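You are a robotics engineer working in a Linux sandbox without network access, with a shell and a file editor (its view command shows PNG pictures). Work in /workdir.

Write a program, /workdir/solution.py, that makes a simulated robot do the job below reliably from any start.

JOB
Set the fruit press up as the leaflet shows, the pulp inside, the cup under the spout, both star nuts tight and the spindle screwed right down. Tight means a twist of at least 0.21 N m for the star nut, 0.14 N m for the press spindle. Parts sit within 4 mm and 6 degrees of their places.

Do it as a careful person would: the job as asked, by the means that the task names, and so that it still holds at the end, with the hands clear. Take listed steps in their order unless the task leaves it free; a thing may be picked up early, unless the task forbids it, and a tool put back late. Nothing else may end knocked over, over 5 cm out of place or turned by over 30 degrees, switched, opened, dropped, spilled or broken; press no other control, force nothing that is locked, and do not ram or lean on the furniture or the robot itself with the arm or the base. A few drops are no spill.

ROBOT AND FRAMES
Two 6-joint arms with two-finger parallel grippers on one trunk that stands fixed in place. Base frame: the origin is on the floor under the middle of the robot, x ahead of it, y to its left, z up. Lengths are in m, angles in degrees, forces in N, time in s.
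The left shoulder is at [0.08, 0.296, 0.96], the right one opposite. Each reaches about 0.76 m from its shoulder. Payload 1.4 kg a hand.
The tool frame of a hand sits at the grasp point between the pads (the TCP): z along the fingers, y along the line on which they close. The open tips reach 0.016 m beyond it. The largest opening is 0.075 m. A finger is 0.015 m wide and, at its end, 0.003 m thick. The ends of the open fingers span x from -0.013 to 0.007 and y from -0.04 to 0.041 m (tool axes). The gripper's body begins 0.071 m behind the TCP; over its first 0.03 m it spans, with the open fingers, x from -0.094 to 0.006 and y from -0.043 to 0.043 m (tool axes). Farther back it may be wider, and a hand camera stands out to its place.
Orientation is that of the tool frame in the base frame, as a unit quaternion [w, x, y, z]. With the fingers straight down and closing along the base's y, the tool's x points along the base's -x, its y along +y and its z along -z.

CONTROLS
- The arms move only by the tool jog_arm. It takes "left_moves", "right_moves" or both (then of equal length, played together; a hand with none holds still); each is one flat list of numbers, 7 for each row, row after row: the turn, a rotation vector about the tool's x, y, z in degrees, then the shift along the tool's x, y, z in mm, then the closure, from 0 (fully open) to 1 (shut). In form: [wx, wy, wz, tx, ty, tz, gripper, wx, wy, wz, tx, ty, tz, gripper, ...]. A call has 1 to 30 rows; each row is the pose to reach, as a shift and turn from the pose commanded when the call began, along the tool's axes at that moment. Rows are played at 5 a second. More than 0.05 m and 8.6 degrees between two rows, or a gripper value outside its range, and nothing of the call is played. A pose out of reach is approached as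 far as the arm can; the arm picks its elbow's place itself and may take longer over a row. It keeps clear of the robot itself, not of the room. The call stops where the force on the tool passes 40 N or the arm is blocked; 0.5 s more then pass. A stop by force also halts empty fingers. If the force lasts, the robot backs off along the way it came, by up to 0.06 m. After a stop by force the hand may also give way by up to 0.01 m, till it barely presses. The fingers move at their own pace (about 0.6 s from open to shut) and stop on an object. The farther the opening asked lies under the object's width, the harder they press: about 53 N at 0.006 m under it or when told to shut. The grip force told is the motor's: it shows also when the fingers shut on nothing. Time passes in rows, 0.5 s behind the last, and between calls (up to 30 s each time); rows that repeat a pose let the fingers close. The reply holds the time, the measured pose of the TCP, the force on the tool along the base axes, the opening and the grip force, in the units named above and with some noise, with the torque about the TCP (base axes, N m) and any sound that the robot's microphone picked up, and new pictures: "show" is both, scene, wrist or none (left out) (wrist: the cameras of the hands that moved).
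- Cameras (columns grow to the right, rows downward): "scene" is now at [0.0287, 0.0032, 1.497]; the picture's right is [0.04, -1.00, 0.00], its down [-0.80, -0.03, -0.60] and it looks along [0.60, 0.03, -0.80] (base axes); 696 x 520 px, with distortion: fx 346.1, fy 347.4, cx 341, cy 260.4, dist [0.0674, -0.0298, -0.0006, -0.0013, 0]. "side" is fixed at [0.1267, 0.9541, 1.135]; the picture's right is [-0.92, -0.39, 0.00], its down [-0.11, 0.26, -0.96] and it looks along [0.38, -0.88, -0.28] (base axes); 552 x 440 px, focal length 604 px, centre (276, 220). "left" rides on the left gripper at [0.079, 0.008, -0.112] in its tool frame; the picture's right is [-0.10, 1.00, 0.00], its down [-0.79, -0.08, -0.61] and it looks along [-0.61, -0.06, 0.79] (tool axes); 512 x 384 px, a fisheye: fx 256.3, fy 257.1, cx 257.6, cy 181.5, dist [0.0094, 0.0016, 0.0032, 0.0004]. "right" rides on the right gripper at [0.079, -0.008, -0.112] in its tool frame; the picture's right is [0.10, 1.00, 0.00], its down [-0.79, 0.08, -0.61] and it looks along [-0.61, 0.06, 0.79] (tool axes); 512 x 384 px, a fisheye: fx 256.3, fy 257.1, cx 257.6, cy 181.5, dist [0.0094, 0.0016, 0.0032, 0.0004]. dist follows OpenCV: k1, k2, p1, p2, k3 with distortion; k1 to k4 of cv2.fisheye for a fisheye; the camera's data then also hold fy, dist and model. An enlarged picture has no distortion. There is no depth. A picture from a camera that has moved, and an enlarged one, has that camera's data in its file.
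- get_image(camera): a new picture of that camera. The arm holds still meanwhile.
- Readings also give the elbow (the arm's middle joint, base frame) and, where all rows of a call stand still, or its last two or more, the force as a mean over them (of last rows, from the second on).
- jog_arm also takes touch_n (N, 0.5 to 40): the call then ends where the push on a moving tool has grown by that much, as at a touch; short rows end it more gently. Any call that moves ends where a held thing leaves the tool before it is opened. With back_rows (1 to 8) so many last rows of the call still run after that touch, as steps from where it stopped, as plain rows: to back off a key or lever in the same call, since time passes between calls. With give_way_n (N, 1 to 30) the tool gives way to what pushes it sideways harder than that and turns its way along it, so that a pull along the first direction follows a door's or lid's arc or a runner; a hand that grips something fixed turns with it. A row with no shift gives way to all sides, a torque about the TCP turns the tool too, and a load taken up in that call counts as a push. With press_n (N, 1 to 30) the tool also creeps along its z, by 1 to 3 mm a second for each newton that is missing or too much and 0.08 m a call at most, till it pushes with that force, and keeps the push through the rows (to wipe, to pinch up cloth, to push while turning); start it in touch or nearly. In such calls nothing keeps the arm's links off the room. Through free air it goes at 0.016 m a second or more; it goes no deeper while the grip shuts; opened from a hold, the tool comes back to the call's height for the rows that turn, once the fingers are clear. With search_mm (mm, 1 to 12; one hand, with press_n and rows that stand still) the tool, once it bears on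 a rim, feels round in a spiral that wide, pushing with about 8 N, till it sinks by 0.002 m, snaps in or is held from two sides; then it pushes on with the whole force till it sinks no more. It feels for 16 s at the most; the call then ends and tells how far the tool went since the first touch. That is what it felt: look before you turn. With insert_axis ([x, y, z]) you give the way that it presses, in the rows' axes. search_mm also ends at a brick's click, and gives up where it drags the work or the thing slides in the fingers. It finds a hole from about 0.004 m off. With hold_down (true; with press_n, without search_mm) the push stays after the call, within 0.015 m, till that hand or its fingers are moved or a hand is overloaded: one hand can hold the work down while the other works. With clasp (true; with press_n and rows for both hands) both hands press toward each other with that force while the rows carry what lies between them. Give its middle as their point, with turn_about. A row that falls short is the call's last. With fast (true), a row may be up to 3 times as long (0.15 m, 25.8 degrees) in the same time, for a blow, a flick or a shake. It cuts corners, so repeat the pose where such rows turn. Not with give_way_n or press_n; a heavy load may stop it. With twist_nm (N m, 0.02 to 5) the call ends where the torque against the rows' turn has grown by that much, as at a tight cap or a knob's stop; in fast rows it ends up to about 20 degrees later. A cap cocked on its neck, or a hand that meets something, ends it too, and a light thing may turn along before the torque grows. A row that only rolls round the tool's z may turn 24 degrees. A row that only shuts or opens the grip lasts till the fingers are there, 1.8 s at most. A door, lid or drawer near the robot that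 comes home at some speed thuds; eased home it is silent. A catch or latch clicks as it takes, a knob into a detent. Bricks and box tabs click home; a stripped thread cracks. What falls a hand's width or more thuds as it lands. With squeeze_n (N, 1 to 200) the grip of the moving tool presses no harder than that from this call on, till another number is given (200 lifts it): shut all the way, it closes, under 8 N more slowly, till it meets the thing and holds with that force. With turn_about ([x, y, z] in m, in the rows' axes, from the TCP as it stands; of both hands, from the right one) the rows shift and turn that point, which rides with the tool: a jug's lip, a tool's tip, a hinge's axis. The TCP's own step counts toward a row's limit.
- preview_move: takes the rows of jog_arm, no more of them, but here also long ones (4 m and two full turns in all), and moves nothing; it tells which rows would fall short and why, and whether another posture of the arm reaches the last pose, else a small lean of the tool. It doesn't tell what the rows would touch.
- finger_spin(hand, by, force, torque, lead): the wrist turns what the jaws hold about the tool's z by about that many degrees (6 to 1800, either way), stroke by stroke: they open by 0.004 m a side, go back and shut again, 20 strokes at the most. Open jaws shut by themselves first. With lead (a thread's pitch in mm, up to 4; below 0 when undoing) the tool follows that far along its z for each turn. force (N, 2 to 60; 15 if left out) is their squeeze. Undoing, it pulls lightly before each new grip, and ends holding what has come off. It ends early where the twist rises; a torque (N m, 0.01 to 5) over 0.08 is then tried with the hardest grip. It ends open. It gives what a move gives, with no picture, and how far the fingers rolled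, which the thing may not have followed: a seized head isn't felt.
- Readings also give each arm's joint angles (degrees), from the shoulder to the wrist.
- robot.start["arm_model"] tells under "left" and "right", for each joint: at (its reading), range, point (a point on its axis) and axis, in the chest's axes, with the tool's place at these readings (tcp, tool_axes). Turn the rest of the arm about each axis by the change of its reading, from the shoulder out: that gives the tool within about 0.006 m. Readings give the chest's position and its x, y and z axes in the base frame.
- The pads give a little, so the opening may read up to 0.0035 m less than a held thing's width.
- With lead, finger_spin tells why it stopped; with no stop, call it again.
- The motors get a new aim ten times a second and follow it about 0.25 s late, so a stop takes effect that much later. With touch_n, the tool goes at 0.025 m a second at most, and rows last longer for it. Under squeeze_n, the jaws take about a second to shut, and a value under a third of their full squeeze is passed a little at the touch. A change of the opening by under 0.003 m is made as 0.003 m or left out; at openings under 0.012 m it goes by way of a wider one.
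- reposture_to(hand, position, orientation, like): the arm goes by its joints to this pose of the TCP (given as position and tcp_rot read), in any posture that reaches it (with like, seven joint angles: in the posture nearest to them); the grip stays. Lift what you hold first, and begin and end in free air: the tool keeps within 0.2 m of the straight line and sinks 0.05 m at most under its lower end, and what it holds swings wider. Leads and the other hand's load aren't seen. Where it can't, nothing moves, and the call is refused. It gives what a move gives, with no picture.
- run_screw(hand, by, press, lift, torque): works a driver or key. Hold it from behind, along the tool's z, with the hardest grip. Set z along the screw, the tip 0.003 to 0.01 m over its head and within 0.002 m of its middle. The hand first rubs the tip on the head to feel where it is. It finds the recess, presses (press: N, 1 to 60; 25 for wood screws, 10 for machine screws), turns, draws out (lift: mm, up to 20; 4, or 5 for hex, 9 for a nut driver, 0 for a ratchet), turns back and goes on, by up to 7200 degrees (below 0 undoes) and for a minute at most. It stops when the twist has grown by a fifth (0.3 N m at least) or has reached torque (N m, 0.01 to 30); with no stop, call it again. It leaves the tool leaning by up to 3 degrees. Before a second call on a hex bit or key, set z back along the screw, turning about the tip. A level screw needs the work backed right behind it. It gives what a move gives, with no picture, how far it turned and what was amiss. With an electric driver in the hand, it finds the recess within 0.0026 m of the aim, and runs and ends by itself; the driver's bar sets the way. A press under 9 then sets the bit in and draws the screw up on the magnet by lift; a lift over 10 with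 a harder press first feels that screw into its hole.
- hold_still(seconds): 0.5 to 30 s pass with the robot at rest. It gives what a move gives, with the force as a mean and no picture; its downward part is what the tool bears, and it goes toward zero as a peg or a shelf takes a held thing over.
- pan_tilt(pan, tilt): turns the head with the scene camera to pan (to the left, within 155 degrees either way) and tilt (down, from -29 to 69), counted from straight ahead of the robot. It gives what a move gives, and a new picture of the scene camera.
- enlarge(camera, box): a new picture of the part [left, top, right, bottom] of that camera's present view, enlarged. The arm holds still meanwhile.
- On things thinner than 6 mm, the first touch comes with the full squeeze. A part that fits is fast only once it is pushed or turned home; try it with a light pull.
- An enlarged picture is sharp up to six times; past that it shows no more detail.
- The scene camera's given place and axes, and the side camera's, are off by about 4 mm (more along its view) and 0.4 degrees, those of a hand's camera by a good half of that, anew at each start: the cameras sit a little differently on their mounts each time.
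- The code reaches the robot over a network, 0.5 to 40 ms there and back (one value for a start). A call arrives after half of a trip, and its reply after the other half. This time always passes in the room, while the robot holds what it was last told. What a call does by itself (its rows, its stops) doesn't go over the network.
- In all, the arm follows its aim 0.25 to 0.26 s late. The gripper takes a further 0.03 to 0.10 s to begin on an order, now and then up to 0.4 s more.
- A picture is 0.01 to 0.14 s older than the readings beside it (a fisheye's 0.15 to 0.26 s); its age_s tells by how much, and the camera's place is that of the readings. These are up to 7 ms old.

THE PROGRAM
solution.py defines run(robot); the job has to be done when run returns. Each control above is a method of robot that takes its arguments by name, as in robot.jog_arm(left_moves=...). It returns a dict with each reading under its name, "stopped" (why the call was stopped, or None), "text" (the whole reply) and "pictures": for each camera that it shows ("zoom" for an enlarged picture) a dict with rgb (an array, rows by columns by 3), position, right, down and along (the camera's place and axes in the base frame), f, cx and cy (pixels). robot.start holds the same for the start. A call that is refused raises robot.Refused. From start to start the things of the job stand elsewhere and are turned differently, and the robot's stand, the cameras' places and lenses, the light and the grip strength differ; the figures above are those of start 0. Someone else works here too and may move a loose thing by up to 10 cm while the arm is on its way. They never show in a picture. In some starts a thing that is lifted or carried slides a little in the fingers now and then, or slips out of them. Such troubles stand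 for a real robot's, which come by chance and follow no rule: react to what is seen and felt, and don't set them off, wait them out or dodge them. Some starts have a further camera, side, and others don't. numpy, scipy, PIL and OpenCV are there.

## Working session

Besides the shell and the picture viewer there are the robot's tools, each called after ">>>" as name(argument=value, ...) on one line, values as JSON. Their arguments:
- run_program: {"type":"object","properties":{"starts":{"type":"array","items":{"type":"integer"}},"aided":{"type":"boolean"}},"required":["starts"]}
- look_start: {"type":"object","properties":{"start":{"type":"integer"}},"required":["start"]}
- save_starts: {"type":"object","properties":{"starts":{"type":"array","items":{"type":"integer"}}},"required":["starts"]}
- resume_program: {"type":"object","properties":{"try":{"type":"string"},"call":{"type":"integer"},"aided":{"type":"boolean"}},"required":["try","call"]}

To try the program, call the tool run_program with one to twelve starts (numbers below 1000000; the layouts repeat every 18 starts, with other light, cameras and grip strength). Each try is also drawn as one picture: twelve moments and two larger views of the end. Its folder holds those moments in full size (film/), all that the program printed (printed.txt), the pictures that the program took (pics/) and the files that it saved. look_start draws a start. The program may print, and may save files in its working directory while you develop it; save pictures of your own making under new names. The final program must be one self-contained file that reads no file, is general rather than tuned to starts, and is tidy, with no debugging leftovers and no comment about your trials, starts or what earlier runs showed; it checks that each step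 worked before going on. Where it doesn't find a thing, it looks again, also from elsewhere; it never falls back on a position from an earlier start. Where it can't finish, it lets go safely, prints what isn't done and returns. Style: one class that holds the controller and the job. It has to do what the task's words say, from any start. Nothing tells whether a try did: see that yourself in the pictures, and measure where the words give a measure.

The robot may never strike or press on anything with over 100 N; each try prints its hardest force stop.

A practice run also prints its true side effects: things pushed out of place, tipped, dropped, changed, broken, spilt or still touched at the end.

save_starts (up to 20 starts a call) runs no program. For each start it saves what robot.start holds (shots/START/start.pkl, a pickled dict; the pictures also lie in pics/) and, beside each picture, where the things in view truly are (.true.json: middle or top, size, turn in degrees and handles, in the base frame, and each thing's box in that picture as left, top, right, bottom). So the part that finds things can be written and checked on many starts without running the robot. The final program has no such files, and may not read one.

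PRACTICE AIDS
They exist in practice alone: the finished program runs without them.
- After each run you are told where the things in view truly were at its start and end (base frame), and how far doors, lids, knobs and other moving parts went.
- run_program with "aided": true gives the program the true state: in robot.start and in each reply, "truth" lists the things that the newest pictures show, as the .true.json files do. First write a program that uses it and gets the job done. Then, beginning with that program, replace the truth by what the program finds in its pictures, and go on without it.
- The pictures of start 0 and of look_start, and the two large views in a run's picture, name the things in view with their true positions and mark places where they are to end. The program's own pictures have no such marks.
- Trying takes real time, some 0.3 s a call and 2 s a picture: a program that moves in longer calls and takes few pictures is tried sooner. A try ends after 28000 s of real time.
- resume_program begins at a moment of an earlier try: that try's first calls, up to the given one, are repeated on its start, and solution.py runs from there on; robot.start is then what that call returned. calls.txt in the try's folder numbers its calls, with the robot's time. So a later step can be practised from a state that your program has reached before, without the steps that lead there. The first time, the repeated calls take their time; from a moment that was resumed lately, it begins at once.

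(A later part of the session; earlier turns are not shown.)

```bash
cd /workdir; cat src/h_plan.py src/j_screw.py src/c_parts.py; cat dev.py
```

```text
    # ------------------------------------------------------------ choosing grips

    def fallen(self, name):
        return kind_of(name) in FALLEN_GRIPS and name in self.place and lean(self.place[name]) > 45

    def turnings(self, name):
        """The turns that make no difference to a thing."""
        ends = [np.eye(4), END_OVER_END] if kind_of(name) == "stave" and self.fallen(name) else [np.eye(4)]
        return np.array([end @ spun(2, a) for end in ends for a in np.arange(0, 360, self.shape_of(name)["period"] or 15)])

    def efforts(self, h, tools, openings, skip=(), grace=0.0):
        """How awkward each way is, from near limits and near things; infinite where it cannot be gone.

        tools holds the tool's frames as [way, stop], and openings the jaws' opening on each way; grace eases the margins.
        """
        Q = self.joints_at(h, tools)
        room = self.room_in_joints(h, Q).min(1) - 2 + grace
        clear = np.where(room > 0, NO_GAP, 0)
        for stop, opening in itertools.product(range(Q.shape[1]), set(openings)):
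            ways = np.flatnonzero((clear > 0) & (openings == opening))
            if len(ways):
                clear[ways] = np.minimum(clear[ways], self.clearance(h, Q[ways, stop], opening, skip, fine=True) + 2 * grace * MM)
        return np.where(clear > 0, 3 / (room.clip(0) + 0.5) + 3 / (clear.clip(0) / MM + 0.5), np.inf)

    def holds(self, h, name, options, stops, skip=(), grace=0.0):
        """For each grip the least effort of holding the thing at all the frames stops, and the turn that gives it."""
        turnings, poses = self.turnings(name), np.array([g["pose"] for g in options])
        tools = np.array(stops)[None, None] @ turnings[None, :, None] @ poses[:, None, None]
        openings = np.repeat([g["opening"] for g in options], len(turnings))
        effort = self.efforts(h, tools.reshape(-1, len(stops), 4, 4), openings, skip, grace).reshape(len(options), -1)
        return effort.min(1), turnings[effort.argmin(1)]

    def ways_to_take(self, h, name):
        """The grips with which the hand can take the thing from where it is."""
        T, options = self.place[name], (FALLEN_GRIPS if self.fallen(name) else GRIPS)[kind_of(name)]
        effort, turn = self.holds(h, name, options, [T, raised(T, HOVER / 2), raised(T, HOVER)])
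        return [{"name": name, "hand": h, "grip": g, "take": t, "effort": e + g["cost"] + self.staleness(name, h, g)}
                for g, e, t in zip(options, effort, turn) if e < np.inf]

    def staleness(self, name, h, grip):
        """What speaks against a grip because the thing has been taken much like that before."""
        return sum(0.6 * max(0.0, 1 - norm(rotvec(inv(grip["pose"]) @ pose)) / 0.5) for *before, pose in self.tried if before == [name, h])

    def ways_to_put(self, h, name, target, options, grace=0.0):
        """For each grip the easiest way to put the thing in its place, or None."""
        best = [None] * len(options)
        for approach, drop in itertools.product(target["approaches"], target["drops"]) if options else ():
            corners = np.array([*approach, *{(x, 0, drop): x for x in (target["slide"], 0)}], float)
            stops = [self.beside(target, p) for p in (*corners[::-1], *(corners[1:] + corners[:-1]) / 2)]
            effort, turn = self.holds(h, name, options, stops, [name], grace)
            for i, e in enumerate(effort + 0.06 * drop):
                if e < (best[i]["effort"] if best[i] else np.inf):
                    best[i] = {"effort": e, "put": turn[i], "approach": approach, "drop": drop}
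        return best

    def way_to_put_held(self, target):
        grip = {"pose": inv(self.held["grip"]), "opening": self.held["opening"]}
        return self.ways_to_put(self.held["hand"], self.held["name"], target, [grip], 1.5)[0]

    def target_frame(self, target):
        return target["pose"] if target.get("loose") else self.place["base"] @ target["pose"]

    def beside(self, target, offset):
        """The target's frame shifted by so many millimetres: along its own axes on the press, along the room's on the table."""
        return shift(*offset) @ target["pose"] if target.get("loose") else self.target_frame(target) @ shift(*offset)

    def takes(self, *names):
        """For each hand the easiest way to take one of these like things with each grip."""
        ways = {h: sorted((way for name in names for way in self.ways_to_take(h, name)), key=lambda way: -way["effort"]) for h in HANDS}
        return {h: list({id(way["grip"]): way for way in ways[h]}.values()) for h in HANDS}

    def easiest(self, name, takes, target):
        """The easiest of the takes whose grip also puts the thing in its place, with the way to do so; or None."""
        plans = [{**take, **put, "effort": take["effort"] + put["effort"]} for h, ways in takes.items()
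                 for take, put in zip(ways, self.ways_to_put(h, name, target, [way["grip"] for way in ways])) if put]
        return min(plans, key=lambda plan: plan["effort"], default=None)

    def free_slots(self):
        return [slot for slot in SLOTS if not any(np.allclose(slot["pose"], T) for T in self.seated.values())]

    def spots(self, name):
        """Places where a thing can be set down for a while: free slots for a stave, and the free table away from its edges."""
        yield from self.free_slots() if kind_of(name) == "stave" else ()
        rim, body = cv2.convexHull(self.ground[:, :2].astype(np.float32)), self.bounds(name, self.rests(name)[0])
        room = 0.04 + np.linalg.norm((body - body.mean(0))[:, :2], axis=1).max()
        frames = (flat(x, y, self.table, yaw) @ frame(-body.mean(0) * [1, 1, 0])
                  for x, y, yaw in self.random.uniform((0.26, -0.48, 0), (0.56, 0.48, 360), (1500, 3))
                  if cv2.pointPolygonTest(rim, (x, y), True) > room)
        free = (T for T in frames if all(distance(self.shape_of(n)["solids"], apply(inv(B) @ T, body)).min() > 0.025
                                         for n, B in self.place.items() if n != name))
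        for T in itertools.islice(free, 100):
            yield dict(seat(T @ self.rests(name)[0], 0, 2.5, from_above(HOVER)), loose=True)

    def choose(self, name, target):
        """The plan for a thing's next move and where that ends: at the target, or at a spot where it is gripped anew."""
        here, takes = self.place[name], self.takes(name)
        plan = self.easiest(name, takes, target)
        best = (plan["effort"] if plan else np.inf, plan, target)
        for count, spot in enumerate(self.spots(name)):
            if best[0] < EASY + count / 5:
                break
            first = spot is not target and self.easiest(name, takes, spot)
            if first:
                self.place[name] = self.target_frame(spot)
                then = self.easiest(name, self.takes(name), target)
                self.place[name] = here
                best = min(best, ((first["effort"] + then["effort"]) * 0.7 + 2 if then else np.inf, first, spot), key=lambda b: b[0])
        if best[0] == np.inf:
            raise RuntimeError(f"no grip takes the {name} to its place")
        return best[1:]

    def slot_order(self):
        """The free slots in an order that leaves room for the fingers: worked out backward, the easiest one last."""
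        slots, order, takes = self.free_slots(), [], self.takes(*self.racked)
        for h in HANDS:
            efforts = {id(way["grip"]): way["effort"] for way in takes[h]}
            takes[h] = [{"grip": g, "effort": min(3.0, efforts.get(id(g), 3.0))} for g in GRIPS["stave"]]
        self.place.update({f"stave{100 + k}": self.target_frame(slot) for k, slot in enumerate(slots)})

        def effort(k):
            return (self.easiest(f"stave{100 + k}", takes, slots[k]) or {"effort": np.inf})["effort"]

        while len(order) < len(slots):
            order.append(min(set(range(len(slots))) - set(order), key=effort))
            del self.place[f"stave{100 + order[-1]}"]
        return [slots[k] for k in order[::-1]]

    # ------------------------------------------------------------ screwing

    def sweep(self, name):
        """The hand and grip that can turn a seated thing farthest, and the turns at which their stroke begins and ends."""
        yaws, best = np.arange(360, 0, -7.5), (-np.inf,)
        turnings = np.array([spun(2, a) for a in yaws])
        top = self.place[name]
        stops = np.array([top, raised(top, THREADS[kind_of(name)][0] - self.seated[name][2, 3] / MM), raised(top, 22)])
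        for h, grip in itertools.product(HANDS, GRIPS[kind_of(name)][4:15]):
            tools, openings = stops[None] @ turnings[:, None] @ grip["pose"], np.full(len(yaws), grip["opening"])
            free = np.tile(self.efforts(h, tools[:, :2], openings, [name]) < 1.3, 2)
            entries = np.tile(self.efforts(h, tools[:, 2:], openings, [name]), 2)
            for first in np.flatnonzero(free[:len(yaws)]):
                n = min(np.argmin(free[first:]), 25)
                entry = np.argmin(entries[first:first + n])
                if n > 4 and entries[first + entry] < 2:
                    best = max(best, (n - 12 * grip["cost"], h, grip, yaws[first] - 7.5 * np.array([0, entry, n - 1])), key=lambda b: b[0])
        if len(best) == 1:
            raise RuntimeError(f"the {name} cannot be reached for turning")
        return best[1:]

    def twist(self, h, name):
        """The torque about a thing's axis with which the motors turn it clockwise, their friction included."""
        lever = self.tool(h)[:3, 3] - self.place[name][:3, 3]
        return self.last[h + "_ft_torque"][2] + np.cross(lever, self.last[h + "_force"])[2]

    def sink(self, name, z):
        """Notes the height of a screwed part."""
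        self.seated[name] = frame((*self.seated[name][:2, 3], max(z, THREADS[kind_of(name)][0]) * MM))
        self.put_base(self.place["base"])

    def sight_screw(self, h, name):
        """Measures the press anew and gives the height of the screwed part, if it is seen."""
        self.loosen_base()
        pic = self.picture(h, self.bounds(name, margin=0.05))
        if not self.sight_base(pic):
            raise RuntimeError("the press is not where it was")
        fit = self.measure(pic, name, self.place[name], doubt((0.3, 0.3, 2), 0.5))
        return (fit["frame"][2, 3] - self.table) / MM if fit["share"] > 0.4 else None

    def screw(self, name):
        """Runs a nut or the spindle down, stroke by stroke with a light grip, and then tightens it."""
        end, pitch, torque = THREADS[kind_of(name)]
        h, grip, (first, entry, last) = self.sweep(name)
        lead = pitch * (first - last) / 360

        def height():
            return self.seated[name][2, 3] / MM

        def tool_at(yaw):
            return self.place[name] @ spun(2, yaw) @ grip["pose"]

        def swing(to, lead=0.0, rest=3, **options):
            start = entry + wrap(heading((inv(self.place[name]) @ self.tool(h))[:3, 1]) - 90 - entry)
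            tools = [raised(tool_at(start + (to - start) * t), -lead * t) for t in np.linspace(0, 1, 40)]
            return self.play(h, self.paced(h, self.joints_at(h, tools), 12 if options.get("fast") else 7), rest, **options)

        def grasp(squeeze):
            if not self.grasp(h, grip, squeeze):
                self.lose(name, "is not between the fingers")

        def tighten():
            swing(first, fast=True)
            swing(first - 12)
            friction, yaw, twists = max(0.12, self.twist(h, name)), first - 12, [0.0]
            grasp(60)
            while yaw > max(last, first - (50 if max(twists) > 0.12 else 26)) and np.mean(twists[-2:]) < torque:
                yaw -= float(np.clip((torque - twists[-1]) / 0.12, 1, 3))
                self.play(h, [self.joints_at(h, tool_at(yaw))], 2, free=False)
                twists.append(self.twist(h, name) - friction)
            swing(yaw + 4, rest=1, free=False)
            self.set_opening(h, grip["opening"])
            return np.mean(twists[-2:]) >= torque or np.mean(twists[-4:]) >= 0.8 * torque

        self.opening[h] = grip["opening"]
        self.go(h, self.joints_at(h, raised(tool_at(entry), 22)))
        self.sight_screw(h, name)
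        self.glide(h, tool_at(entry), 6, rest=0)
        for stroke in range(math.ceil(2 * (height() - end + 3) / lead)):
            swing(first, fast=True)
            if stroke % 4 == 3:
                self.sink(name, (height() + (self.sight_screw(h, name) or height())) / 2)
            self.settle(h, tool_at(first) @ shift(*PAD), spread((3, 3, 1.8), 3), shift(*PAD), 2)
            grasp(18)
            manner = {"twist_nm": 0.1} if height() - lead < end + 1.5 else {"fast": True}
            free = swing(last, lead, 1, free=False, press=1.0, **manner)
            self.set_opening(h, grip["opening"])
            self.sink(name, height() - lead * free)
            if not free and tighten():
                break
        else:
            raise RuntimeError(f"the {name} does not get tight")
        swing(entry, fast=True)
        self.glide(h, raised(tool_at(entry), 22), 7)
        if (self.sight_screw(h, name) or end) > end + 3:
            raise RuntimeError(f"the {name} is stuck before it is right down")
        self.sink(name, end)


# ---------------------------------------------------------------- the parts (mm)

POST_Y, POST_SHOULDER, STUD_TOP = 86.4, 168.0, 197.0
RING_TOP, SLOT_RADIUS, WELL_FLOOR = 69.3, 50.7, 52.0
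STAVE_WIDTH, STAVE_THICKNESS, STAVE_LENGTH = 24.0, 9.0, 90.0
RACK_POCKETS = [shift(x, y, 6) for y in (-26, 26) for x in (-72, -36, 0, 36, 72)]
RACK_TOP, BLOCK_TOP = 25.0, 48.0
SPINDLE_THREAD, SPINDLE_COLLAR, KNOB_BOTTOM, KNOB_TOP, KNOB_RADIUS = 41.7, 56.6, 68.5, 83.6, 26.2


def base_shape():
    foot = [(-74, -60), (-46, -104), (46, -104), (134, -34), (134, 34), (46, 104), (-46, 104), (-74, 60)]
    edges = [slab(foot, 0, 4.6, RED, 6, 6), circle(72, 64.7, SHADE)[3:-2], circle(68, 64.7, LIGHT, (1, 0))[3:-2],
             circle(72, 47.3, LIGHT, (0, 1))[3:-2], outline(decagon(42.4), RING_TOP, LIGHT, -1, 2),
             outline(decagon(59.6), RING_TOP, LIGHT, 1, 2), outline(oblong(71.3, 74.3, -16, 16), 12.9, LIGHT, 1, 1)]
    edges += [outline(np.array(oblong(46, 55.5, -12.4, 12.4)) @ spun(2, 18 + 36 * k)[:2, :2].T, RING_TOP, LIGHT, -1, 2)
              for k in range(10)]
    solids = [prism(foot, 0, 4.6), tube(72, 47.3, WELL_FLOOR), tube(72, 47.3, 64.7, 68), tube(59.6, 47.3, RING_TOP, 44),
              prism(oblong(60, 90, -10, 10), 47.3, 63), tube(24, 0, 47.3)]
    barrels = []
    for s in (1, -1):
        at, rail = (0, s * POST_Y), oblong(84, 124, s * 29 - 2, s * 29 + 2)
        edges += [circle(7, POST_SHOULDER, ANY, at=at)[::2], circle(3.3, STUD_TOP, ANY, at=at)[::2], outline(rail, 12.9, LIGHT, 1, 1)]
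        barrels += [(*at, 7, 120, 160, ANY), (*at, 4, 176, 192, ANY)]
        solids += [tube(7, 0, POST_SHOULDER, 0, at), tube(4, 0, STUD_TOP, 0, at), tube(11, 0, 20, 0, at), prism(rail, 0, 12.9)]
< truncated lines 253-334 >
...6)), (DARK, around(6, 30, n=6))], [around(55, 6)], 0, 48),
    "cup": shape([circle(26, 38.6, ANY, cap=1), circle(23, 38.9, ANY), circle(25.7, 0.5, ANY, cap=-1), circle(23, 3, ANY)],
                 [(0, 0, 26, 4, 35, ANY)], [tube(26, 0, 39.4, 23), tube(26, 0, 3)],
                 [(GREY, points([0], [0], [40]), around(9, 40, n=6), around(18, 40))], [around(44, 20)], 0, 48),
}
SHAPES["rack"] = rack_shape([])

# The least score, of 2 at best, at which a search believes in a thing; small dark or grey things have lookalikes.
BELIEF = {"cup": 1.55, "nut": 1.5, "stave": 1.35}
# A soft thing's edges are met more easily, so a fit has to meet more of them.
SOFTNESS = {"parcel": 0.27}


def kind_of(name):
    return name.rstrip("0123456789")


def on_side(height, length):
    return shift(z=height) @ spun(0, 90) @ shift(z=-length / 2)


# How things lie on the table: as they are laid out, and as they may after a fall. The spindle rests on its tip and its knob.
SPINDLE_SLOPE = math.degrees(math.atan2(KNOB_RADIUS - 4.9, KNOB_BOTTOM - 1.5))
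RESTS = {"spindle": [spun(1, SPINDLE_SLOPE - 90) @ shift(KNOB_RADIUS, 0, -KNOB_BOTTOM - 1)],
         "stave": [np.eye(4), on_side(STAVE_THICKNESS / 2, STAVE_LENGTH)],
         "parcel": [np.eye(4), on_side(29.3, 54)], "cup": [np.eye(4), on_side(26, 39.4)]}
END_OVER_END = shift(z=STAVE_LENGTH) @ spun(0, 180)


# ---------------------------------------------------------------- how the parts are held and where they go

PAD = np.array([-2.0, 0.0, 10.0])


def grips(point, yaws, tilts, width, opening, cost=0.0, roll=0.0, wobble=(0.8, 2.5, 0.8)):
    """Ways to hold a thing with the pads' ends at a point of it.

    Each has the tool's frame in the thing's, the jaws' widths, and by how many degrees the thing may turn about the tool's axes.
    """
    return [{"pose": shift(*point) @ spun(0, roll) @ hand_frame((0, 0, 0), yaw, tilt) @ shift(*-PAD), "width": width,
             "opening": opening, "cost": cost + min(1.0, (tilt / 100) ** 2), "wobble": wobble} for yaw in yaws for tilt in tilts]


def wall_grips(radius, z, width, opening, cost=0.0, flare=0.0):
    return [g for s in (1, -1) for g in grips((0, s * radius, z), [0], TILTS, width, opening, cost, -s * flare, (2.5, 2.5, 0.8))]


def stave_grips(z, yaw, width, opening, cost=0.0):
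    return grips((0, 0, z), [yaw], TILTS, width, opening, cost, wobble=(0.6, 1.2, 0.8) if yaw else (0.35, 1.2, 0.35))


TILTS = range(-24, 73, 6)
GRIPS = {
    "strainer": wall_grips(38.3, 16.5, 7.5, 18, flare=10),
    "parcel": grips((0, 0, 34), [0], TILTS, 59, 75),
    "stave": stave_grips(72, 0, 9, 20) + stave_grips(79, 0, 9, 17, 0.3) + stave_grips(76, 90, 24, 30, 0.4) + stave_grips(86, 90, 24, 30, 0.8),
    "hoop": wall_grips(54.7, 13, 15.5, 32),
    "plate": grips((0, 0, 24), [0], TILTS, 25.5, 40),
    "beam": (grips((0, 0, 10.5), [0], TILTS, 30, 46) + [g for x in (25, -25) for g in grips((x, 0, 10.5), [0], TILTS, 30, 46, 0.3)]
             + grips((0, 0, 26), [60, 90, 120], TILTS, 24, 38, 1.5)),
    "nut": grips((0, 0, 12.5), [0], [*TILTS, *range(-60, -24, 6)], 29, 45),
    "spindle": (grips((0, 0, 75), [0], [*range(-24, 127, 6), *range(-120, -24, 12)], 53, 68)
                + [dict(g, pose=g["pose"] @ spun(2, a), cost=2.0) for g in grips((-18.5, 0, 76), [0], [90], 15, 28) for a in (90, -90)]
                + [g for z in (22, 42) for g in grips((0, 0, z), [0], [*range(54, 163, 12), *range(-162, -53, 12)], 10, 24, 0.5)]),
    "cup": grips((0, 0, 28), [0], TILTS, 52, 66) + wall_grips(24.5, 33, 3, 15, 0.5),
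}
FALLEN_GRIPS = {"stave": grips((0, -4.5, 74), [90], range(42, 109, 6), 24, 38) + grips((0, 4.5, 74), [90], range(-72, -41, 6), 24, 38),
                "parcel": grips((0, 0, 34), [0], range(-72, 109, 6), 59, 75),
                "cup": grips((0, 0, 26), [0], range(-72, 109, 6), 52, 66)}
SQUEEZE = {"parcel": 6, "cup": 15, "strainer": 25}
WEIGHT = {"beam": 1.5, "parcel": 1.2, "spindle": 0.8, "hoop": 0.8}


def seat(pose, entry, play, approaches, drops=(0,), slide=0.0, rock=0.0):
    """A part's place on the base.

    entry is the height over it where the part meets its guide (0 if it has none), and play the room that it has there. It comes by one
    of the approaches, each a list of shifts from its place, and may be let go at one of the heights drops. With slide
    it goes down so far out along x, and is then pushed in. While it feels for its guide it is turned to and fro by rock.
    """
    return {"pose": pose, "entry": entry, "play": play, "approaches": approaches, "drops": drops, "slide": slide, "rock": rock}


def from_above(height):
    return [[(0, 0, height)]]


SLOT_FLOOR, PULP_FLOOR, BUSH_TOP = WELL_FLOOR, WELL_FLOOR + 3, POST_SHOULDER + 24
SLOTS = [seat(spun(2, 36 * k - 72) @ shift(0, SLOT_RADIUS, SLOT_FLOOR), RING_TOP - SLOT_FLOOR, 0.6,
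              [[(0, 28, 36), (0, 0, 27)], [(0, 0, 100)]], (0, 6, 11), rock=3.0) for k in range(10)]
STUDS = [seat(shift(0, s * POST_Y, STUD_TOP - 6), 6, 0.7, from_above(25)) for s in (1, -1)]
SEATS = {
    "strainer": seat(shift(z=WELL_FLOOR), RING_TOP - WELL_FLOOR, 0.6, from_above(35), (10, 12.5)),
    "parcel": seat(shift(z=PULP_FLOOR), 0, 1.0, [[(0, 0, 35), (0, 0, 16)]]),
    "hoop": seat(shift(z=SLOT_FLOOR + STAVE_LENGTH - 12.5), 12.5, 0.7, from_above(30), (0, 4, 7)),
    "plate": seat(shift(z=PULP_FLOOR + 54), SLOT_FLOOR + STAVE_LENGTH + 3.5 - PULP_FLOOR - 54, 0.7, from_above(54), (0, 6)),
    "beam": seat(shift(z=POST_SHOULDER) @ spun(2, 90), STUD_TOP - POST_SHOULDER, 0.5, from_above(44), (0, 8), rock=1.0),
    "spindle": seat(shift(z=BUSH_TOP - SPINDLE_THREAD), SPINDLE_THREAD, 0.7, from_above(62), (0, 10)),
    "cup": seat(shift(100.5, 0, 4.6), 8.3, 1.0, [[(42, 0, 30)]], slide=27),
}
# Drawn by one post, the press turns about a point so far toward the other one; this is how far it is turned at a time.
SWIVEL_PIVOT, SWIVEL = 65.0, 28.0
# The height at which a screwed part is right down, its pitch, and the twist that it is given (N m).
THREADS = {"nut": (POST_SHOULDER + 16, 1.25, 0.35), "spindle": (BUSH_TOP - SPINDLE_COLLAR, 2.0, 0.29)}
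import os
os.environ['OPENBLAS_NUM_THREADS']='1'
import sys,pickle,time,faulthandler,traceback; sys.path.insert(0,'/workdir')
import press
from press import *
cv2.setNumThreads(1)
np.set_printoptions(suppress=True,linewidth=200,precision=2)
D=np.degrees; RAD=np.radians; U1=spread(1,1)
def watchdog(sec): faulthandler.dump_traceback_later(sec,exit=True,file=open('watchdog.txt','w'))
def slim(p): return {k:v for k,v in p.items() if not isinstance(k,tuple) and k!='colours'}
class Counting:
    def __init__(s,robot,n=0): s._r=robot; s.start=robot.start; s.Refused=robot.Refused; s.n=n; s.truth=None; s.base=None
    def __getattr__(s,k):
        f=getattr(s._r,k)
        def g(**kw):
            s.n+=1; r=f(**kw)
            if r.get('truth'): s.truth=r['truth']
            return r
        return g
def seen_edges(pic,m,T,bl): return in_view(pic,facing_edges(pic,m,T),T,bl)
def f1(v): return ' '.join('%.1f'%x for x in np.ravel(v))
_bf=press.best_fit; SH=[0]
def _best(*a):
    r=_bf(*a); SH[0]=r['share']; return r
press.best_fit=_best
class Dev(FruitPress):
    """logs everything"""
    LOG=None; pics=[]
    def log(s,*a): print('[%d %.0fs]'%(s.robot.n,s.last['t']),*a,file=Dev.LOG)
    def picture(s,c,P=None):
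        p=super().picture(c,P); p['n']=s.robot.n; return p
    def keep(s,pic,tag,model,T,prior,bl):
        E=seen_edges(pic,model,T,bl); pic.setdefault('marks',[]).append(pixels(pic,apply(T,E[:,:3])))
        im=pic['rgb'][:,:,::-1].copy()
        for U,c in zip(pic['marks'],[(255,255,0),(0,255,0),(255,0,255)]*5):
            for u in U-.5: cv2.circle(im,(int(u[0]*8),int(u[1]*8)),6,c,-1,cv2.LINE_AA,3)
        os.makedirs('fit',exist_ok=True); cv2.imwrite('fit/%04d.jpg'%pic.get('n',0),im)
        pickle.dump((slim(pic),tag,model,prior,T,bl),open('fit/%04d_%s.pkl'%(pic.get('n',0),tag),'wb'))
    def sight_base(s,pic,*a,**k):
        e,_=s.apparent_base(pic,s.cal); f0=pic['frame']; b0=s.place['base']; ok=super().sight_base(pic,*a,**k)
        s.log('  base',pic['camera'],ok,'share %.2f'%SH[0],'moved',f1(gap_to(e,f0@inv(pic['frame'])@s.place['base'])/U1),'| base',f1(gap_to(b0,s.place['base'])[[0,1,2,5]]/U1[[0,1,2,5]]))
        s.keep(pic,'base',s.model_of('base'),s.place['base'],e,s.blockers(pic,*s.parts_of('base'))); return ok
    def measure(s,pic,name,prior,cov,*a,**k):
        f=super().measure(pic,name,prior,cov,*a,**k); T=f['frame']; s.log('  measure',name,'%.2f/%.2f'%(f['share'],f['merit']),f1(gap_to(prior,T)/U1))
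        s.keep(pic,name,s.model_of(name),T,(prior,cov),s.blockers(pic,*s.parts_of(name))); return f
    def glide(s,h,T,*a,**k):
        pt=s.held['grip'] if s.held else np.eye(4); d=gap_to(s.tool(h),T); ok=super().glide(h,T,*a,**k)
        if k.get('rest',3): s.log('  glide',f1(d[:3]*1e3),'err',f1(gap_to(T@pt,s.tool(h)@pt)/U1),'F',f1(s.last[h+'_force']),s.last['stopped'] or '')
        return ok
    def settle(s,h,goal,tol,point=np.eye(4),*a,**k):
        n=s.robot.n; e=gap_to(goal,s.tool(h)@point)/U1; ok=super().settle(h,goal,tol,point,*a,**k); s.robot.n>n and s.log('  settle',ok,s.robot.n-n,f1(e),'->',f1(gap_to(goal,s.tool(h)@point)/U1)); return ok
    def close(s,h,sq):
        n=s.robot.n; g=super().close(h,sq); s.log('  close',s.robot.n-n,'gap %.1f'%g,s.last[h+'_grasp_force']); return g
    def note(s,r):
        if r.get('stopped') or 'ound' in r.get('text','').replace('round',''): s.log('  !!',r.get('stopped'),[l for l in r.get('text','').split('\n') if 'ound' in l][:2])
        return super().note(r)
    def save(s,tag):
        d={k:v for k,v in s.__dict__.items() if k!='robot'}; d['lens']={c:slim(p) for c,p in s.lens.items()}
        os.makedirs('ck',exist_ok=True); pickle.dump((d,s.robot.n),open(f'ck/{tag}.pkl','wb')); s.log('CHECKPOINT',tag,'cpu %.0f'%time.process_time())
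def boot(robot,cls,ck=None,sec=3000):
    watchdog(sec); Dev.LOG=open('log.txt','w',buffering=1)
    if not ck: return cls(Counting(robot))
    d,n=pickle.load(open('/workdir/runs/'+ck,'rb')); j=cls.__new__(cls); j.__dict__.update(d); j.robot=Counting(robot,n); j.shapes.update(SHAPES); j.__dict__.update({k:v for k,v in dict(traces={},tried=[],last_drop=None,adrift=set()).items() if k not in d}); return j
def tilt_of(g): return round(math.degrees(math.atan2(np.hypot(*g['pose'][:2,2]),-g['pose'][2,2])))
def say(p): return f"{p['hand']} tilt {tilt_of(p['grip'])} w {p['grip']['width']} drop {p['drop']} via {p['approach'][0]} effort {p['effort']:.1f}"
def _twist(s,h,name):
    M=FruitPress.twist(s,h,name)
    if getattr(s,'_tn',0)!=s.robot.n: s._tn=s.robot.n; s.log('  twist %.2f'%M,'yaw %.1f'%heading((inv(s.place[name])@s.tool(h))[:3,1]),'off',f1(apply(inv(s.place[name])@s.tool(h),PAD*MM)*1e3),'gap %.1f'%s.gap(h))
    return M
Dev.twist=_twist
def _ss(s,h,name):
    z=FruitPress.sight_screw(s,h,name); s.log('  screw seen',z,'counted %.1f'%(s.seated[name][2,3]/MM)); return z
Dev.sight_screw=_ss
def _sw(s,name):
    r=FruitPress.sweep(s,name); s.log('sweep',name,r[0],tilt_of(r[1]),r[2]); return r
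Dev.sweep=_sw
def _wrap(fn,fmt):
    def w(s,*a,**k):
        r=getattr(FruitPress,fn)(s,*a,**k); s.log(fmt(s,r,*a,**k)); return r
    setattr(Dev,fn,w)
def slotno(t): return next((f'slot{i}' for i,x in enumerate(SLOTS) if x is t),'spot' if t.get('loose') else 'seat')
_wrap('choose',lambda s,r,name,t:f"CHOOSE {name} -> {slotno(r[1])} {say(r[0])} at {f1(s.place[name][:2,3]*1e3)}")
_wrap('sits',lambda s,r,h,name,t:f"SITS {name} {r}")
_wrap('seen_inside',lambda s,r,*a:f"  seen_inside {r}")
_wrap('sight',lambda s,r,pic,name,*a:f"  sight {pic['camera']} {name} {r}")
_wrap('find',lambda s,r,name:f"FOUND {name} {f1(s.place[name][:3,3]*1e3)} lean {lean(s.place[name]):.0f}")
_wrap('survey',lambda s,r:"SURVEY "+' '.join(f"{n}({s.place[n][0,3]*1e3:.0f},{s.place[n][1,3]*1e3:.0f})" if n in s.place else n+'(??)' for n in ('base',*LOOSE))+f" yaw {heading(s.place['base'][:3,0]):.0f}")
def _print(*a):
    print(*a); e=sys.exc_info()[1]; print('PRINT',*a,traceback.format_exc()[-900:] if e and not isinstance(e,RuntimeError) else '',file=Dev.LOG)
press.print=_print
def _persist(s,attempt,*a):
    if a and a[0] in s.seated and kind_of(a[0]) in THREADS and a[0] in getattr(s,'finished',()): return
    if attempt.__name__=='prepare' and s.calibrated==set(HANDS): return
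    if a and a[0] in s.seated and kind_of(a[0]) not in THREADS: return
    FruitPress.persist(s,attempt,*a); s.finished=(*getattr(s,'finished',()),*a[:1]); s.save('%02d'%len(s.seated))
    if len(s.seated)>=getattr(s,'stop_at',99): raise KeyboardInterrupt
Dev.persist=_persist
def _fs(s):
    if 'spindle' not in s.seated: s.forget('spindle')
    s.persist(s.advance,'spindle',SEATS['spindle'])
Dev.fit_spindle=_fs
def _fst(s):
    if s.racked: FruitPress.fit_staves(s)
Dev.fit_staves=_fst
_wrap('inspect',lambda s,r,name,p,*a:f"inspect {name} {f1(p[:2]*1e3)} {r} "+(f1(s.place[name][:3,3]*1e3) if r else ''))
_wrap('fix_aim',lambda s,r,h:f'  fix_aim {s.adrift}')
def go_on(j,last=99):
    j.stop_at=last
    if not hasattr(j,'finished'): j.finished=tuple(j.seated)
    try: j.run(); j.log('END cpu %.0f'%time.process_time())
    except KeyboardInterrupt: j.log('STOP')
    except Exception as e: j.log('FAILED',traceback.format_exc()[-900:])
    try: j.overview(0,56); j.picture('scene',j.bounds('base',margin=.04))
    except Exception: pass

TRUE={'stave':('stave',45),'strainer':('strainer',9),'parcel':('pulp',27),'hoop':('hoop',8),'plate':('plate',17),'beam':('beam',12)}
def versus(s,name,T,h):
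    """estimate minus truth, relative to the base: along the camera's level line of sight, across it, up"""
    tr=s.robot.truth
    if not tr or kind_of(name) not in TRUE: return ''
    tr=tr['things'] if isinstance(tr,dict) else tr
    b=[t for t in tr if t['name']=='press base']; s.robot.base=b[0] if b else s.robot.base
    if not s.robot.base: return ''
    key,z=TRUE[kind_of(name)]; c=apply(T,[0,0,z*MM]); B=s.place['base']; off=np.array(s.robot.base['centre'])-apply(B,[.03,0,.0985])
    ts=[t for t in tr if key in t['name']]
    if not ts: return ''
    t=min(ts,key=lambda t:norm(np.array(t['centre'])-c)); e=(c+off-t['centre'])/MM; u=unit((c-apply(s.tool(h),s.camera_place[h]))*[1,1,0])
    return f"TRUTH {name} {f1([e@u,e@np.cross(UP,u),e[2]])} tilt {t['tilt']} est {lean(T):.1f} yaw {(heading(T[:3,0])-heading(B[:3,0])-t.get('yaw',0)+s.robot.base.get('yaw',0)+45)%90-45:.1f} off {f1(off/MM)}"
_wrap('measure_held',lambda s,r,pic:'  held '+f1(np.sqrt(np.diag(s.held['doubt']))/U1)+' '+versus(s,s.held['name'],s.held_frame(),s.held['hand']))
_wrap('look_at',lambda s,r,h,name:'  looked '+versus(s,name,s.place[name],h))
_wrap('sits',lambda s,r,h,name,t:f"SITS {name} {r} "+(f1(gap_to(s.target_frame(t),s.place[name])[:3]/MM)+' target'+versus(s,name,s.target_frame(t),h)))
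def _rest(s,h):
    n=s.robot.n; q=s.q[h]; FruitPress.come_to_rest(s,h)
    if s.robot.n>n+1: s.log('  rest',s.robot.n-n,f1(D(s.q[h]-q)),'q',f1(D(q)))
Dev.come_to_rest=_rest
```

```bash
cd /workdir; sed -n 280,356p src/f_core.py; sed -n 28,112p src/c_parts.py
```

```text
    def set_opening(self, h, opening, **options):
        self.opening[h] = opening
        self.send(h, [self.aim[h]] * 2, **options)

    # ------------------------------------------------------------ keeping clear

    def shape_of(self, name):
        return self.shapes[kind_of(name)]

    def body_clearance(self, h, P, margin):
        """The distance of the hand's and wrist's spheres P (posture, sphere, 3) from the robot's stand and its other, parked arm."""
        y = -SIDE[h]
        body = [tube(75, 850, 1050, at=(60, 300 * SIDE[h])), prism(oblong(-200, 90, -110, 110), 0, 1600),
                tube(110, 850, 1330, at=(80, 340 * y)), tube(90, 985, 1330, at=(150, 465 * y))]
        d, near = np.full(P.shape[:2], np.inf), P[..., 0] < 0.32
        near[:, -2:] = False
        d[near] = np.minimum(distance(body, P[near]), distance([PLATFORM], P[near]) - margin)
        return d

    def clearance(self, h, Q, opening, skip=(), carried=None, fine=False):
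        """For each posture in Q the least distance of hand, wrist and carried part (name, grip) from anything else.

        With fine, as for a slow and measured move, the fingertips' distance counts up to threefold.
        """
        spheres = hand_spheres(SIDE[h], round(opening))
        own = len(spheres)
        if carried:
            edges = self.shape_of(carried[0])["edges"][::3, :3]
            spheres = np.vstack([spheres, np.c_[apply(carried[1], edges), np.zeros(len(edges))]])
            skip = (*skip, carried[0])
        Q = np.atleast_2d(Q)
        centres, radii = arm_spheres(self.shoulder[h], Q, spheres)
        P = apply(self.stand(h), centres.reshape(-1, 3))
        d = self.body_clearance(h, P.reshape(centres.shape), 0.0)
        close = np.flatnonzero(d.min(1) < 0.1)
        as_read = arm_spheres(self.shoulder[h], Q[close] - self.cal[ZERO[h]], spheres)[0]
        d[close] = np.minimum(d[close], self.body_clearance(h, as_read, GUARD))
        d = np.minimum(d.ravel(), np.minimum(P[:, 2] - self.table, P[:, 1] - self.ground[:, 1].min()))
        low = np.flatnonzero(P[:, 2] < self.table + 0.36)
        for name, T in self.place.items():
            if name not in skip:
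                model = self.shape_of(name)
                near = low[((P[low] - T[:3, 3]) ** 2).sum(1) < (model["radius"] + 0.06) ** 2]
                d[near] = np.minimum(d[near], distance(model["solids"], apply(inv(T), P[near])))
        d = d.reshape(len(centres), -1) - radii
        d[:, :own] *= np.interp(spheres[:own, 2], [-0.04, 0], [1, 3]) if fine else 1
        return np.minimum(np.delete(d, np.s_[own:len(spheres)], 1).min(1), d[:, own:len(spheres)].min(1, initial=NO_GAP))

    def carried(self, h):
        return (self.held["name"], self.held["grip"]) if self.held and self.held["hand"] == h else None

    def paced(self, h, Q, turn=7.0):
        """Rows along the postures Q, as long as they may be and turning by turn at most. They ease in and out, or the arm would swing."""
        T = chain(self.shoulder[h], Q)[0]
        ways, turns = np.linalg.norm(np.diff(T[:, :3, 3], axis=0), axis=1), np.linalg.norm(np.diff(T[:, :3, :3], axis=0), axis=(1, 2))
        needs = [ways / 0.04, np.degrees(turns / math.sqrt(2)) / turn, np.degrees(np.abs(np.diff(Q, axis=0)) / JOINT_STEP).max(1)]
        due = np.r_[0, np.cumsum(np.max(needs, 0) + 1e-6)]
        n = math.ceil(due[-1]) + 3
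        done = np.cumsum(np.minimum(3.5, np.minimum(np.arange(1, n + 1), np.arange(n, 0, -1))))
        return np.stack([np.interp(done / done[-1] * due[-1], due, q) for q in np.transpose(Q)], 1)

    def joint_path(self, h, stops):
        return np.vstack([self.paced(h, np.linspace(a, b, 11)) for a, b in zip(stops, stops[1:])])

    def route(self, h, goal):
        """A clear path from the present posture to goal: direct, over lifted postures, or over the best of these varied."""
        start, carried, opening = self.joints(h), self.carried(h), max(self.gap(h), self.opening[h])
        ends, ends_at = self.clearance(h, [start, goal], opening, carried=carried), self.tools_at(h, [start, goal])[:, :3, 3]

        def lifted(t, mm):
            return self.joints_at(h, raised(self.tools_at(h, start + t * (goal - start)), mm))

        options = [np.zeros((0, 6))] + [[lifted(t, mm) for t in at] for mm in (25, 55, 95, 150) for at in ([0.5], [0, 1], [0, 0.5, 1])]
        best = (np.inf,)
        for k in range(len(options) + 250):
            vias = options[k] if k < len(options) else best[2] + self.random.normal(0, 0.1, best[2].shape) * (self.random.random(best[2].shape) < 0.4)
            vias = np.clip(vias, JOINT_LOW + [0.08, 0.08, 0.2, 0.08, 0.08, 0.08] + self.cal[ZERO[h]], JOINT_HIGH - 0.08 + self.cal[ZERO[h]])
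    rim = np.vstack([np.linspace(a, b, 5)[:-1] for a, b, _ in sides(foot, 3)])
    return shape(edges, barrels, solids, [(RED, around(64, 62), rim * [0.92, 0.92, 1])], [rim * [1.09, 1.09, 1]], 360, 220)


def stave_shape():
    """The ends are chamfered."""
    section = oblong(-STAVE_WIDTH / 2, STAVE_WIDTH / 2, -STAVE_THICKNESS / 2, STAVE_THICKNESS / 2)
    edges, walls = [], sides(section, 0)
    for (a, b, n), (_, _, m) in zip(walls, walls[1:] + walls[:1]):
        edges.append(line(b + 3 * UP, b + (STAVE_LENGTH - 3) * UP, -n - m, WOOD, (n, m), 5))
        ends, bevel, step = np.array([a, b]) - np.outer([-1.8, 1.8], unit(b - a)), unit(n - UP), norm(b - a) ** 0.5 / 4.5
        edges += [line(*(ends + 1.5 * UP), UP - n, WOOD, (n, bevel), step), line(*(ends - 1.5 * n), UP - n, WOOD, (bevel, -UP), step)]
        edges += [line(*(ends + STAVE_LENGTH * UP - 1.5 * d), -n - UP, ANY, step=norm(b - a) / 7) for d in (n, UP)]
    return shape(edges, [], [prism(section, 0.6, STAVE_LENGTH - 0.6)], [(WOOD, points([0, -8, 8], [0], [45, 8, 26, 64, 82]))],
                 [points([-19, 19], [0], [15, 45, 75]), points([0], [0], [-8, 98])], 180, 92, 0.45)


def rack_shape(filled):
    """The rack with a stave in each of the pockets listed."""
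    body, stave = oblong(-96.2, 96.2, -46, 46), SHAPES["stave"]["edges"][::2]
    edges, solids = [slab(body, 0, RACK_TOP, BROWN, 3, 5)], [prism(body, 0, RACK_TOP)]
    inside = [(BROWN, points([-90, 90], [0, -38, 38], [20]), points([-54, -18, 18, 54], [-40, 40], [20]))]
    for k in filled:
        x, y, z = RACK_POCKETS[k][:3, 3] / MM
        edges.append(stave[stave[:, 2] > 0.02] + np.r_[RACK_POCKETS[k][:3, 3], np.zeros(13)])
        solids.append(prism(oblong(x - 12, x + 12, y - 4.5, y + 4.5), z, z + STAVE_LENGTH - 0.6))
        inside.append((WOOD, points([x], [y], [55, 88])))
    return shape(edges, [], solids, inside, [points([-110, 110], [-30, 0, 30], [12]), points([-70, 0, 70], [-58, 58], [12])], 360, 150)


def spindle_shape():
    middle, neck = (KNOB_BOTTOM + KNOB_TOP) / 2, SPINDLE_COLLAR + 5.2
    star = around(1, 0, n=48)[:, :2] * (KNOB_RADIUS - 3.6 * np.cos(np.arange(48) * math.pi / 6) ** 2)[:, None]
    knob = [edge_rows([(a + b) / 2], unit(b - a), unit(-n - cap), DARK, (n, cap))
            for z, cap in ((KNOB_BOTTOM + 1.3, -UP), (KNOB_TOP - 1.3, UP)) for a, b, n in sides(star, z)]
    knob += [edge_rows([(a + b) / 2], unit(b - a), -n, ANY) for a, b, n in sides(star * 0.948, KNOB_TOP)[::2]]
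    return shape([*knob, circle(3.2, 0.3, ANY, cap=-1)[::2], circle(10, SPINDLE_COLLAR, ANY, cap=-1), circle(10, neck, ANY)],
                 [(0, 0, 5.15, 4, SPINDLE_THREAD, ANY), (0, 0, 9.6, neck + 1, KNOB_BOTTOM, DARK)],
                 [tube(5, 0.5, SPINDLE_COLLAR), tube(9.3, SPINDLE_COLLAR, KNOB_BOTTOM), tube(24.6, KNOB_BOTTOM + 1, KNOB_TOP - 1)],
                 [(DARK, points([0], [0], [middle]), around(19, KNOB_BOTTOM + 3), around(19, KNOB_TOP - 3))],
                 [points([0], [-34, 34], [middle]), points([0], [-26, 26], [KNOB_BOTTOM - 14, KNOB_TOP + 12])], 0, 88, 0.6, (0, 15, 30))


def nut_shape():
    """A knob with a domed top, on a round hub that tells its size best."""
    out = around(1, 0, n=24)
    dome = [edge_rows(around(r, z, n=24), np.cross(UP, out), -UP, ANY, (unit(out * a + UP), unit(out * b + UP)))
            for r, z, a, b in ((4.1, 18.1, 0.08, 0.24), (8.2, 17.1, 0.24, 0.4))]
    return shape([circle(14.4, 15.4, ANY), circle(14.4, 15.4, DARK, cap=1), circle(12.3, 15.4, ANY), circle(14.3, 5.4, DARK, cap=-1),
                  circle(9.7, 0, DARK, cap=-1), *dome], [(0, 0, 14.4, 6.5, 14.5, DARK), *[(0, 0, 9.7, z, z + 3, DARK) for z in (0.2, 1, 1.8)]],
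                 [tube(14.4, 5.4, 15.4), tube(9.7, 0, 15.4), tube(8, 0, 17.2)],
                 [(DARK, points([0], [0], [10]), around(11.5, 10, n=12))], [around(24, 9), around(31, 9)], 0, 23, 0.35)


def beam_shape():
    bar = oblong(-102, 102, -15, 15)
    edges = [slab(bar, 0, 16, RED, 5), circle(12, 24, WOOD), circle(6.1, 24, WOOD, (1, 0))]
    edges += [circle(4.4, 16, LIGHT, (1, 0), (s * POST_Y, 0)) for s in (1, -1)]
    return shape(edges, [], [prism(bar, 0, 16), tube(12, 0, 24)],
                 [(RED, points([-30, 30, -60, 60, -96, 96], [-10, 10], [14])), (WOOD, around(9, 24, n=4))],
                 [points([-80, -30, 30, 80], [-26, 26], [8]), points([-113, 113], [-8, 8], [8])], 180, 106)


def block_shape():
    body = oblong(-28, 28, -28, 28)
    return shape([slab(body, 0, BLOCK_TOP, BROWN), circle(6.4, BLOCK_TOP, LIGHT, (1, 0))], [], [prism(body, 0, BLOCK_TOP)],
                 [(BROWN, points([-22, 22], [-22, 22], [BLOCK_TOP - 3, 4]), around(14, BLOCK_TOP, n=4))], [around(48, 26)], 90, 68)


SHAPES = {
    "base": base_shape(), "stave": stave_shape(), "spindle": spindle_shape(), "beam": beam_shape(), "block": block_shape(), "nut": nut_shape(),
    "strainer": shape([circle(40.9, 18, ANY), circle(37.8, 18, ANY), circle(41.4, 0, ANY, cap=-1), circle(32, 4, ANY)], [],
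                      [tube(41.5, 0, 18, 37.5), tube(41.5, 0, 4)],
                      [(GREY, around(12, 4, n=6), around(26, 5), around(37, 12))], [around(53, 9)], 0, 46),
    "parcel": shape([circle(26.5, 53, ANY, cap=1), circle(25.5, 0, ANY, cap=-1)], [(0, 0, 29.3, 14, 44, ANY)], [tube(29.5, 0, 54)],
                    [(WOOD, points([0], [0], [54, 42]), around(23, 52), around(23, 4))], [around(50, 27)], 0, 62, 3.0),
    "hoop": shape([circle(62.5, 16, ANY), circle(47, 16, ANY), circle(62.5, 0, GREY, cap=-1), circle(47, 12.5, ANY)], [],
                  [tube(62.5, 0, 16, 58.5), tube(62.5, 12.5, 16, 47)],
                  [(GREY, around(52, 16, n=18), around(59, 16, n=18))], [around(25, 8), around(74, 8)], 0, 66),
    "plate": shape([circle(44.5, 13, WOOD, cap=1), circle(44.5, 0, WOOD, cap=-1), circle(12.8, 34, ANY), circle(8.7, 34, ANY),
                    circle(12.8, 13, DARK, cap=-1)], [(0, 0, 12.8, 15, 32, DARK)], [tube(44.5, 0, 13), tube(12.8, 0, 34)],
                   [(WOOD, around(39, 12, n=16)), (DARK, around(6, 30, n=6))], [around(55, 6)], 0, 48),
    "cup": shape([circle(26, 38.6, ANY, cap=1), circle(23, 38.9, ANY), circle(25.7, 0.5, ANY, cap=-1), circle(23, 3, ANY)],
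                 [(0, 0, 26, 4, 35, ANY)], [tube(26, 0, 39.4, 23), tube(26, 0, 3)],
                 [(GREY, points([0], [0], [40]), around(9, 40, n=6), around(18, 40))], [around(44, 20)], 0, 48),
```

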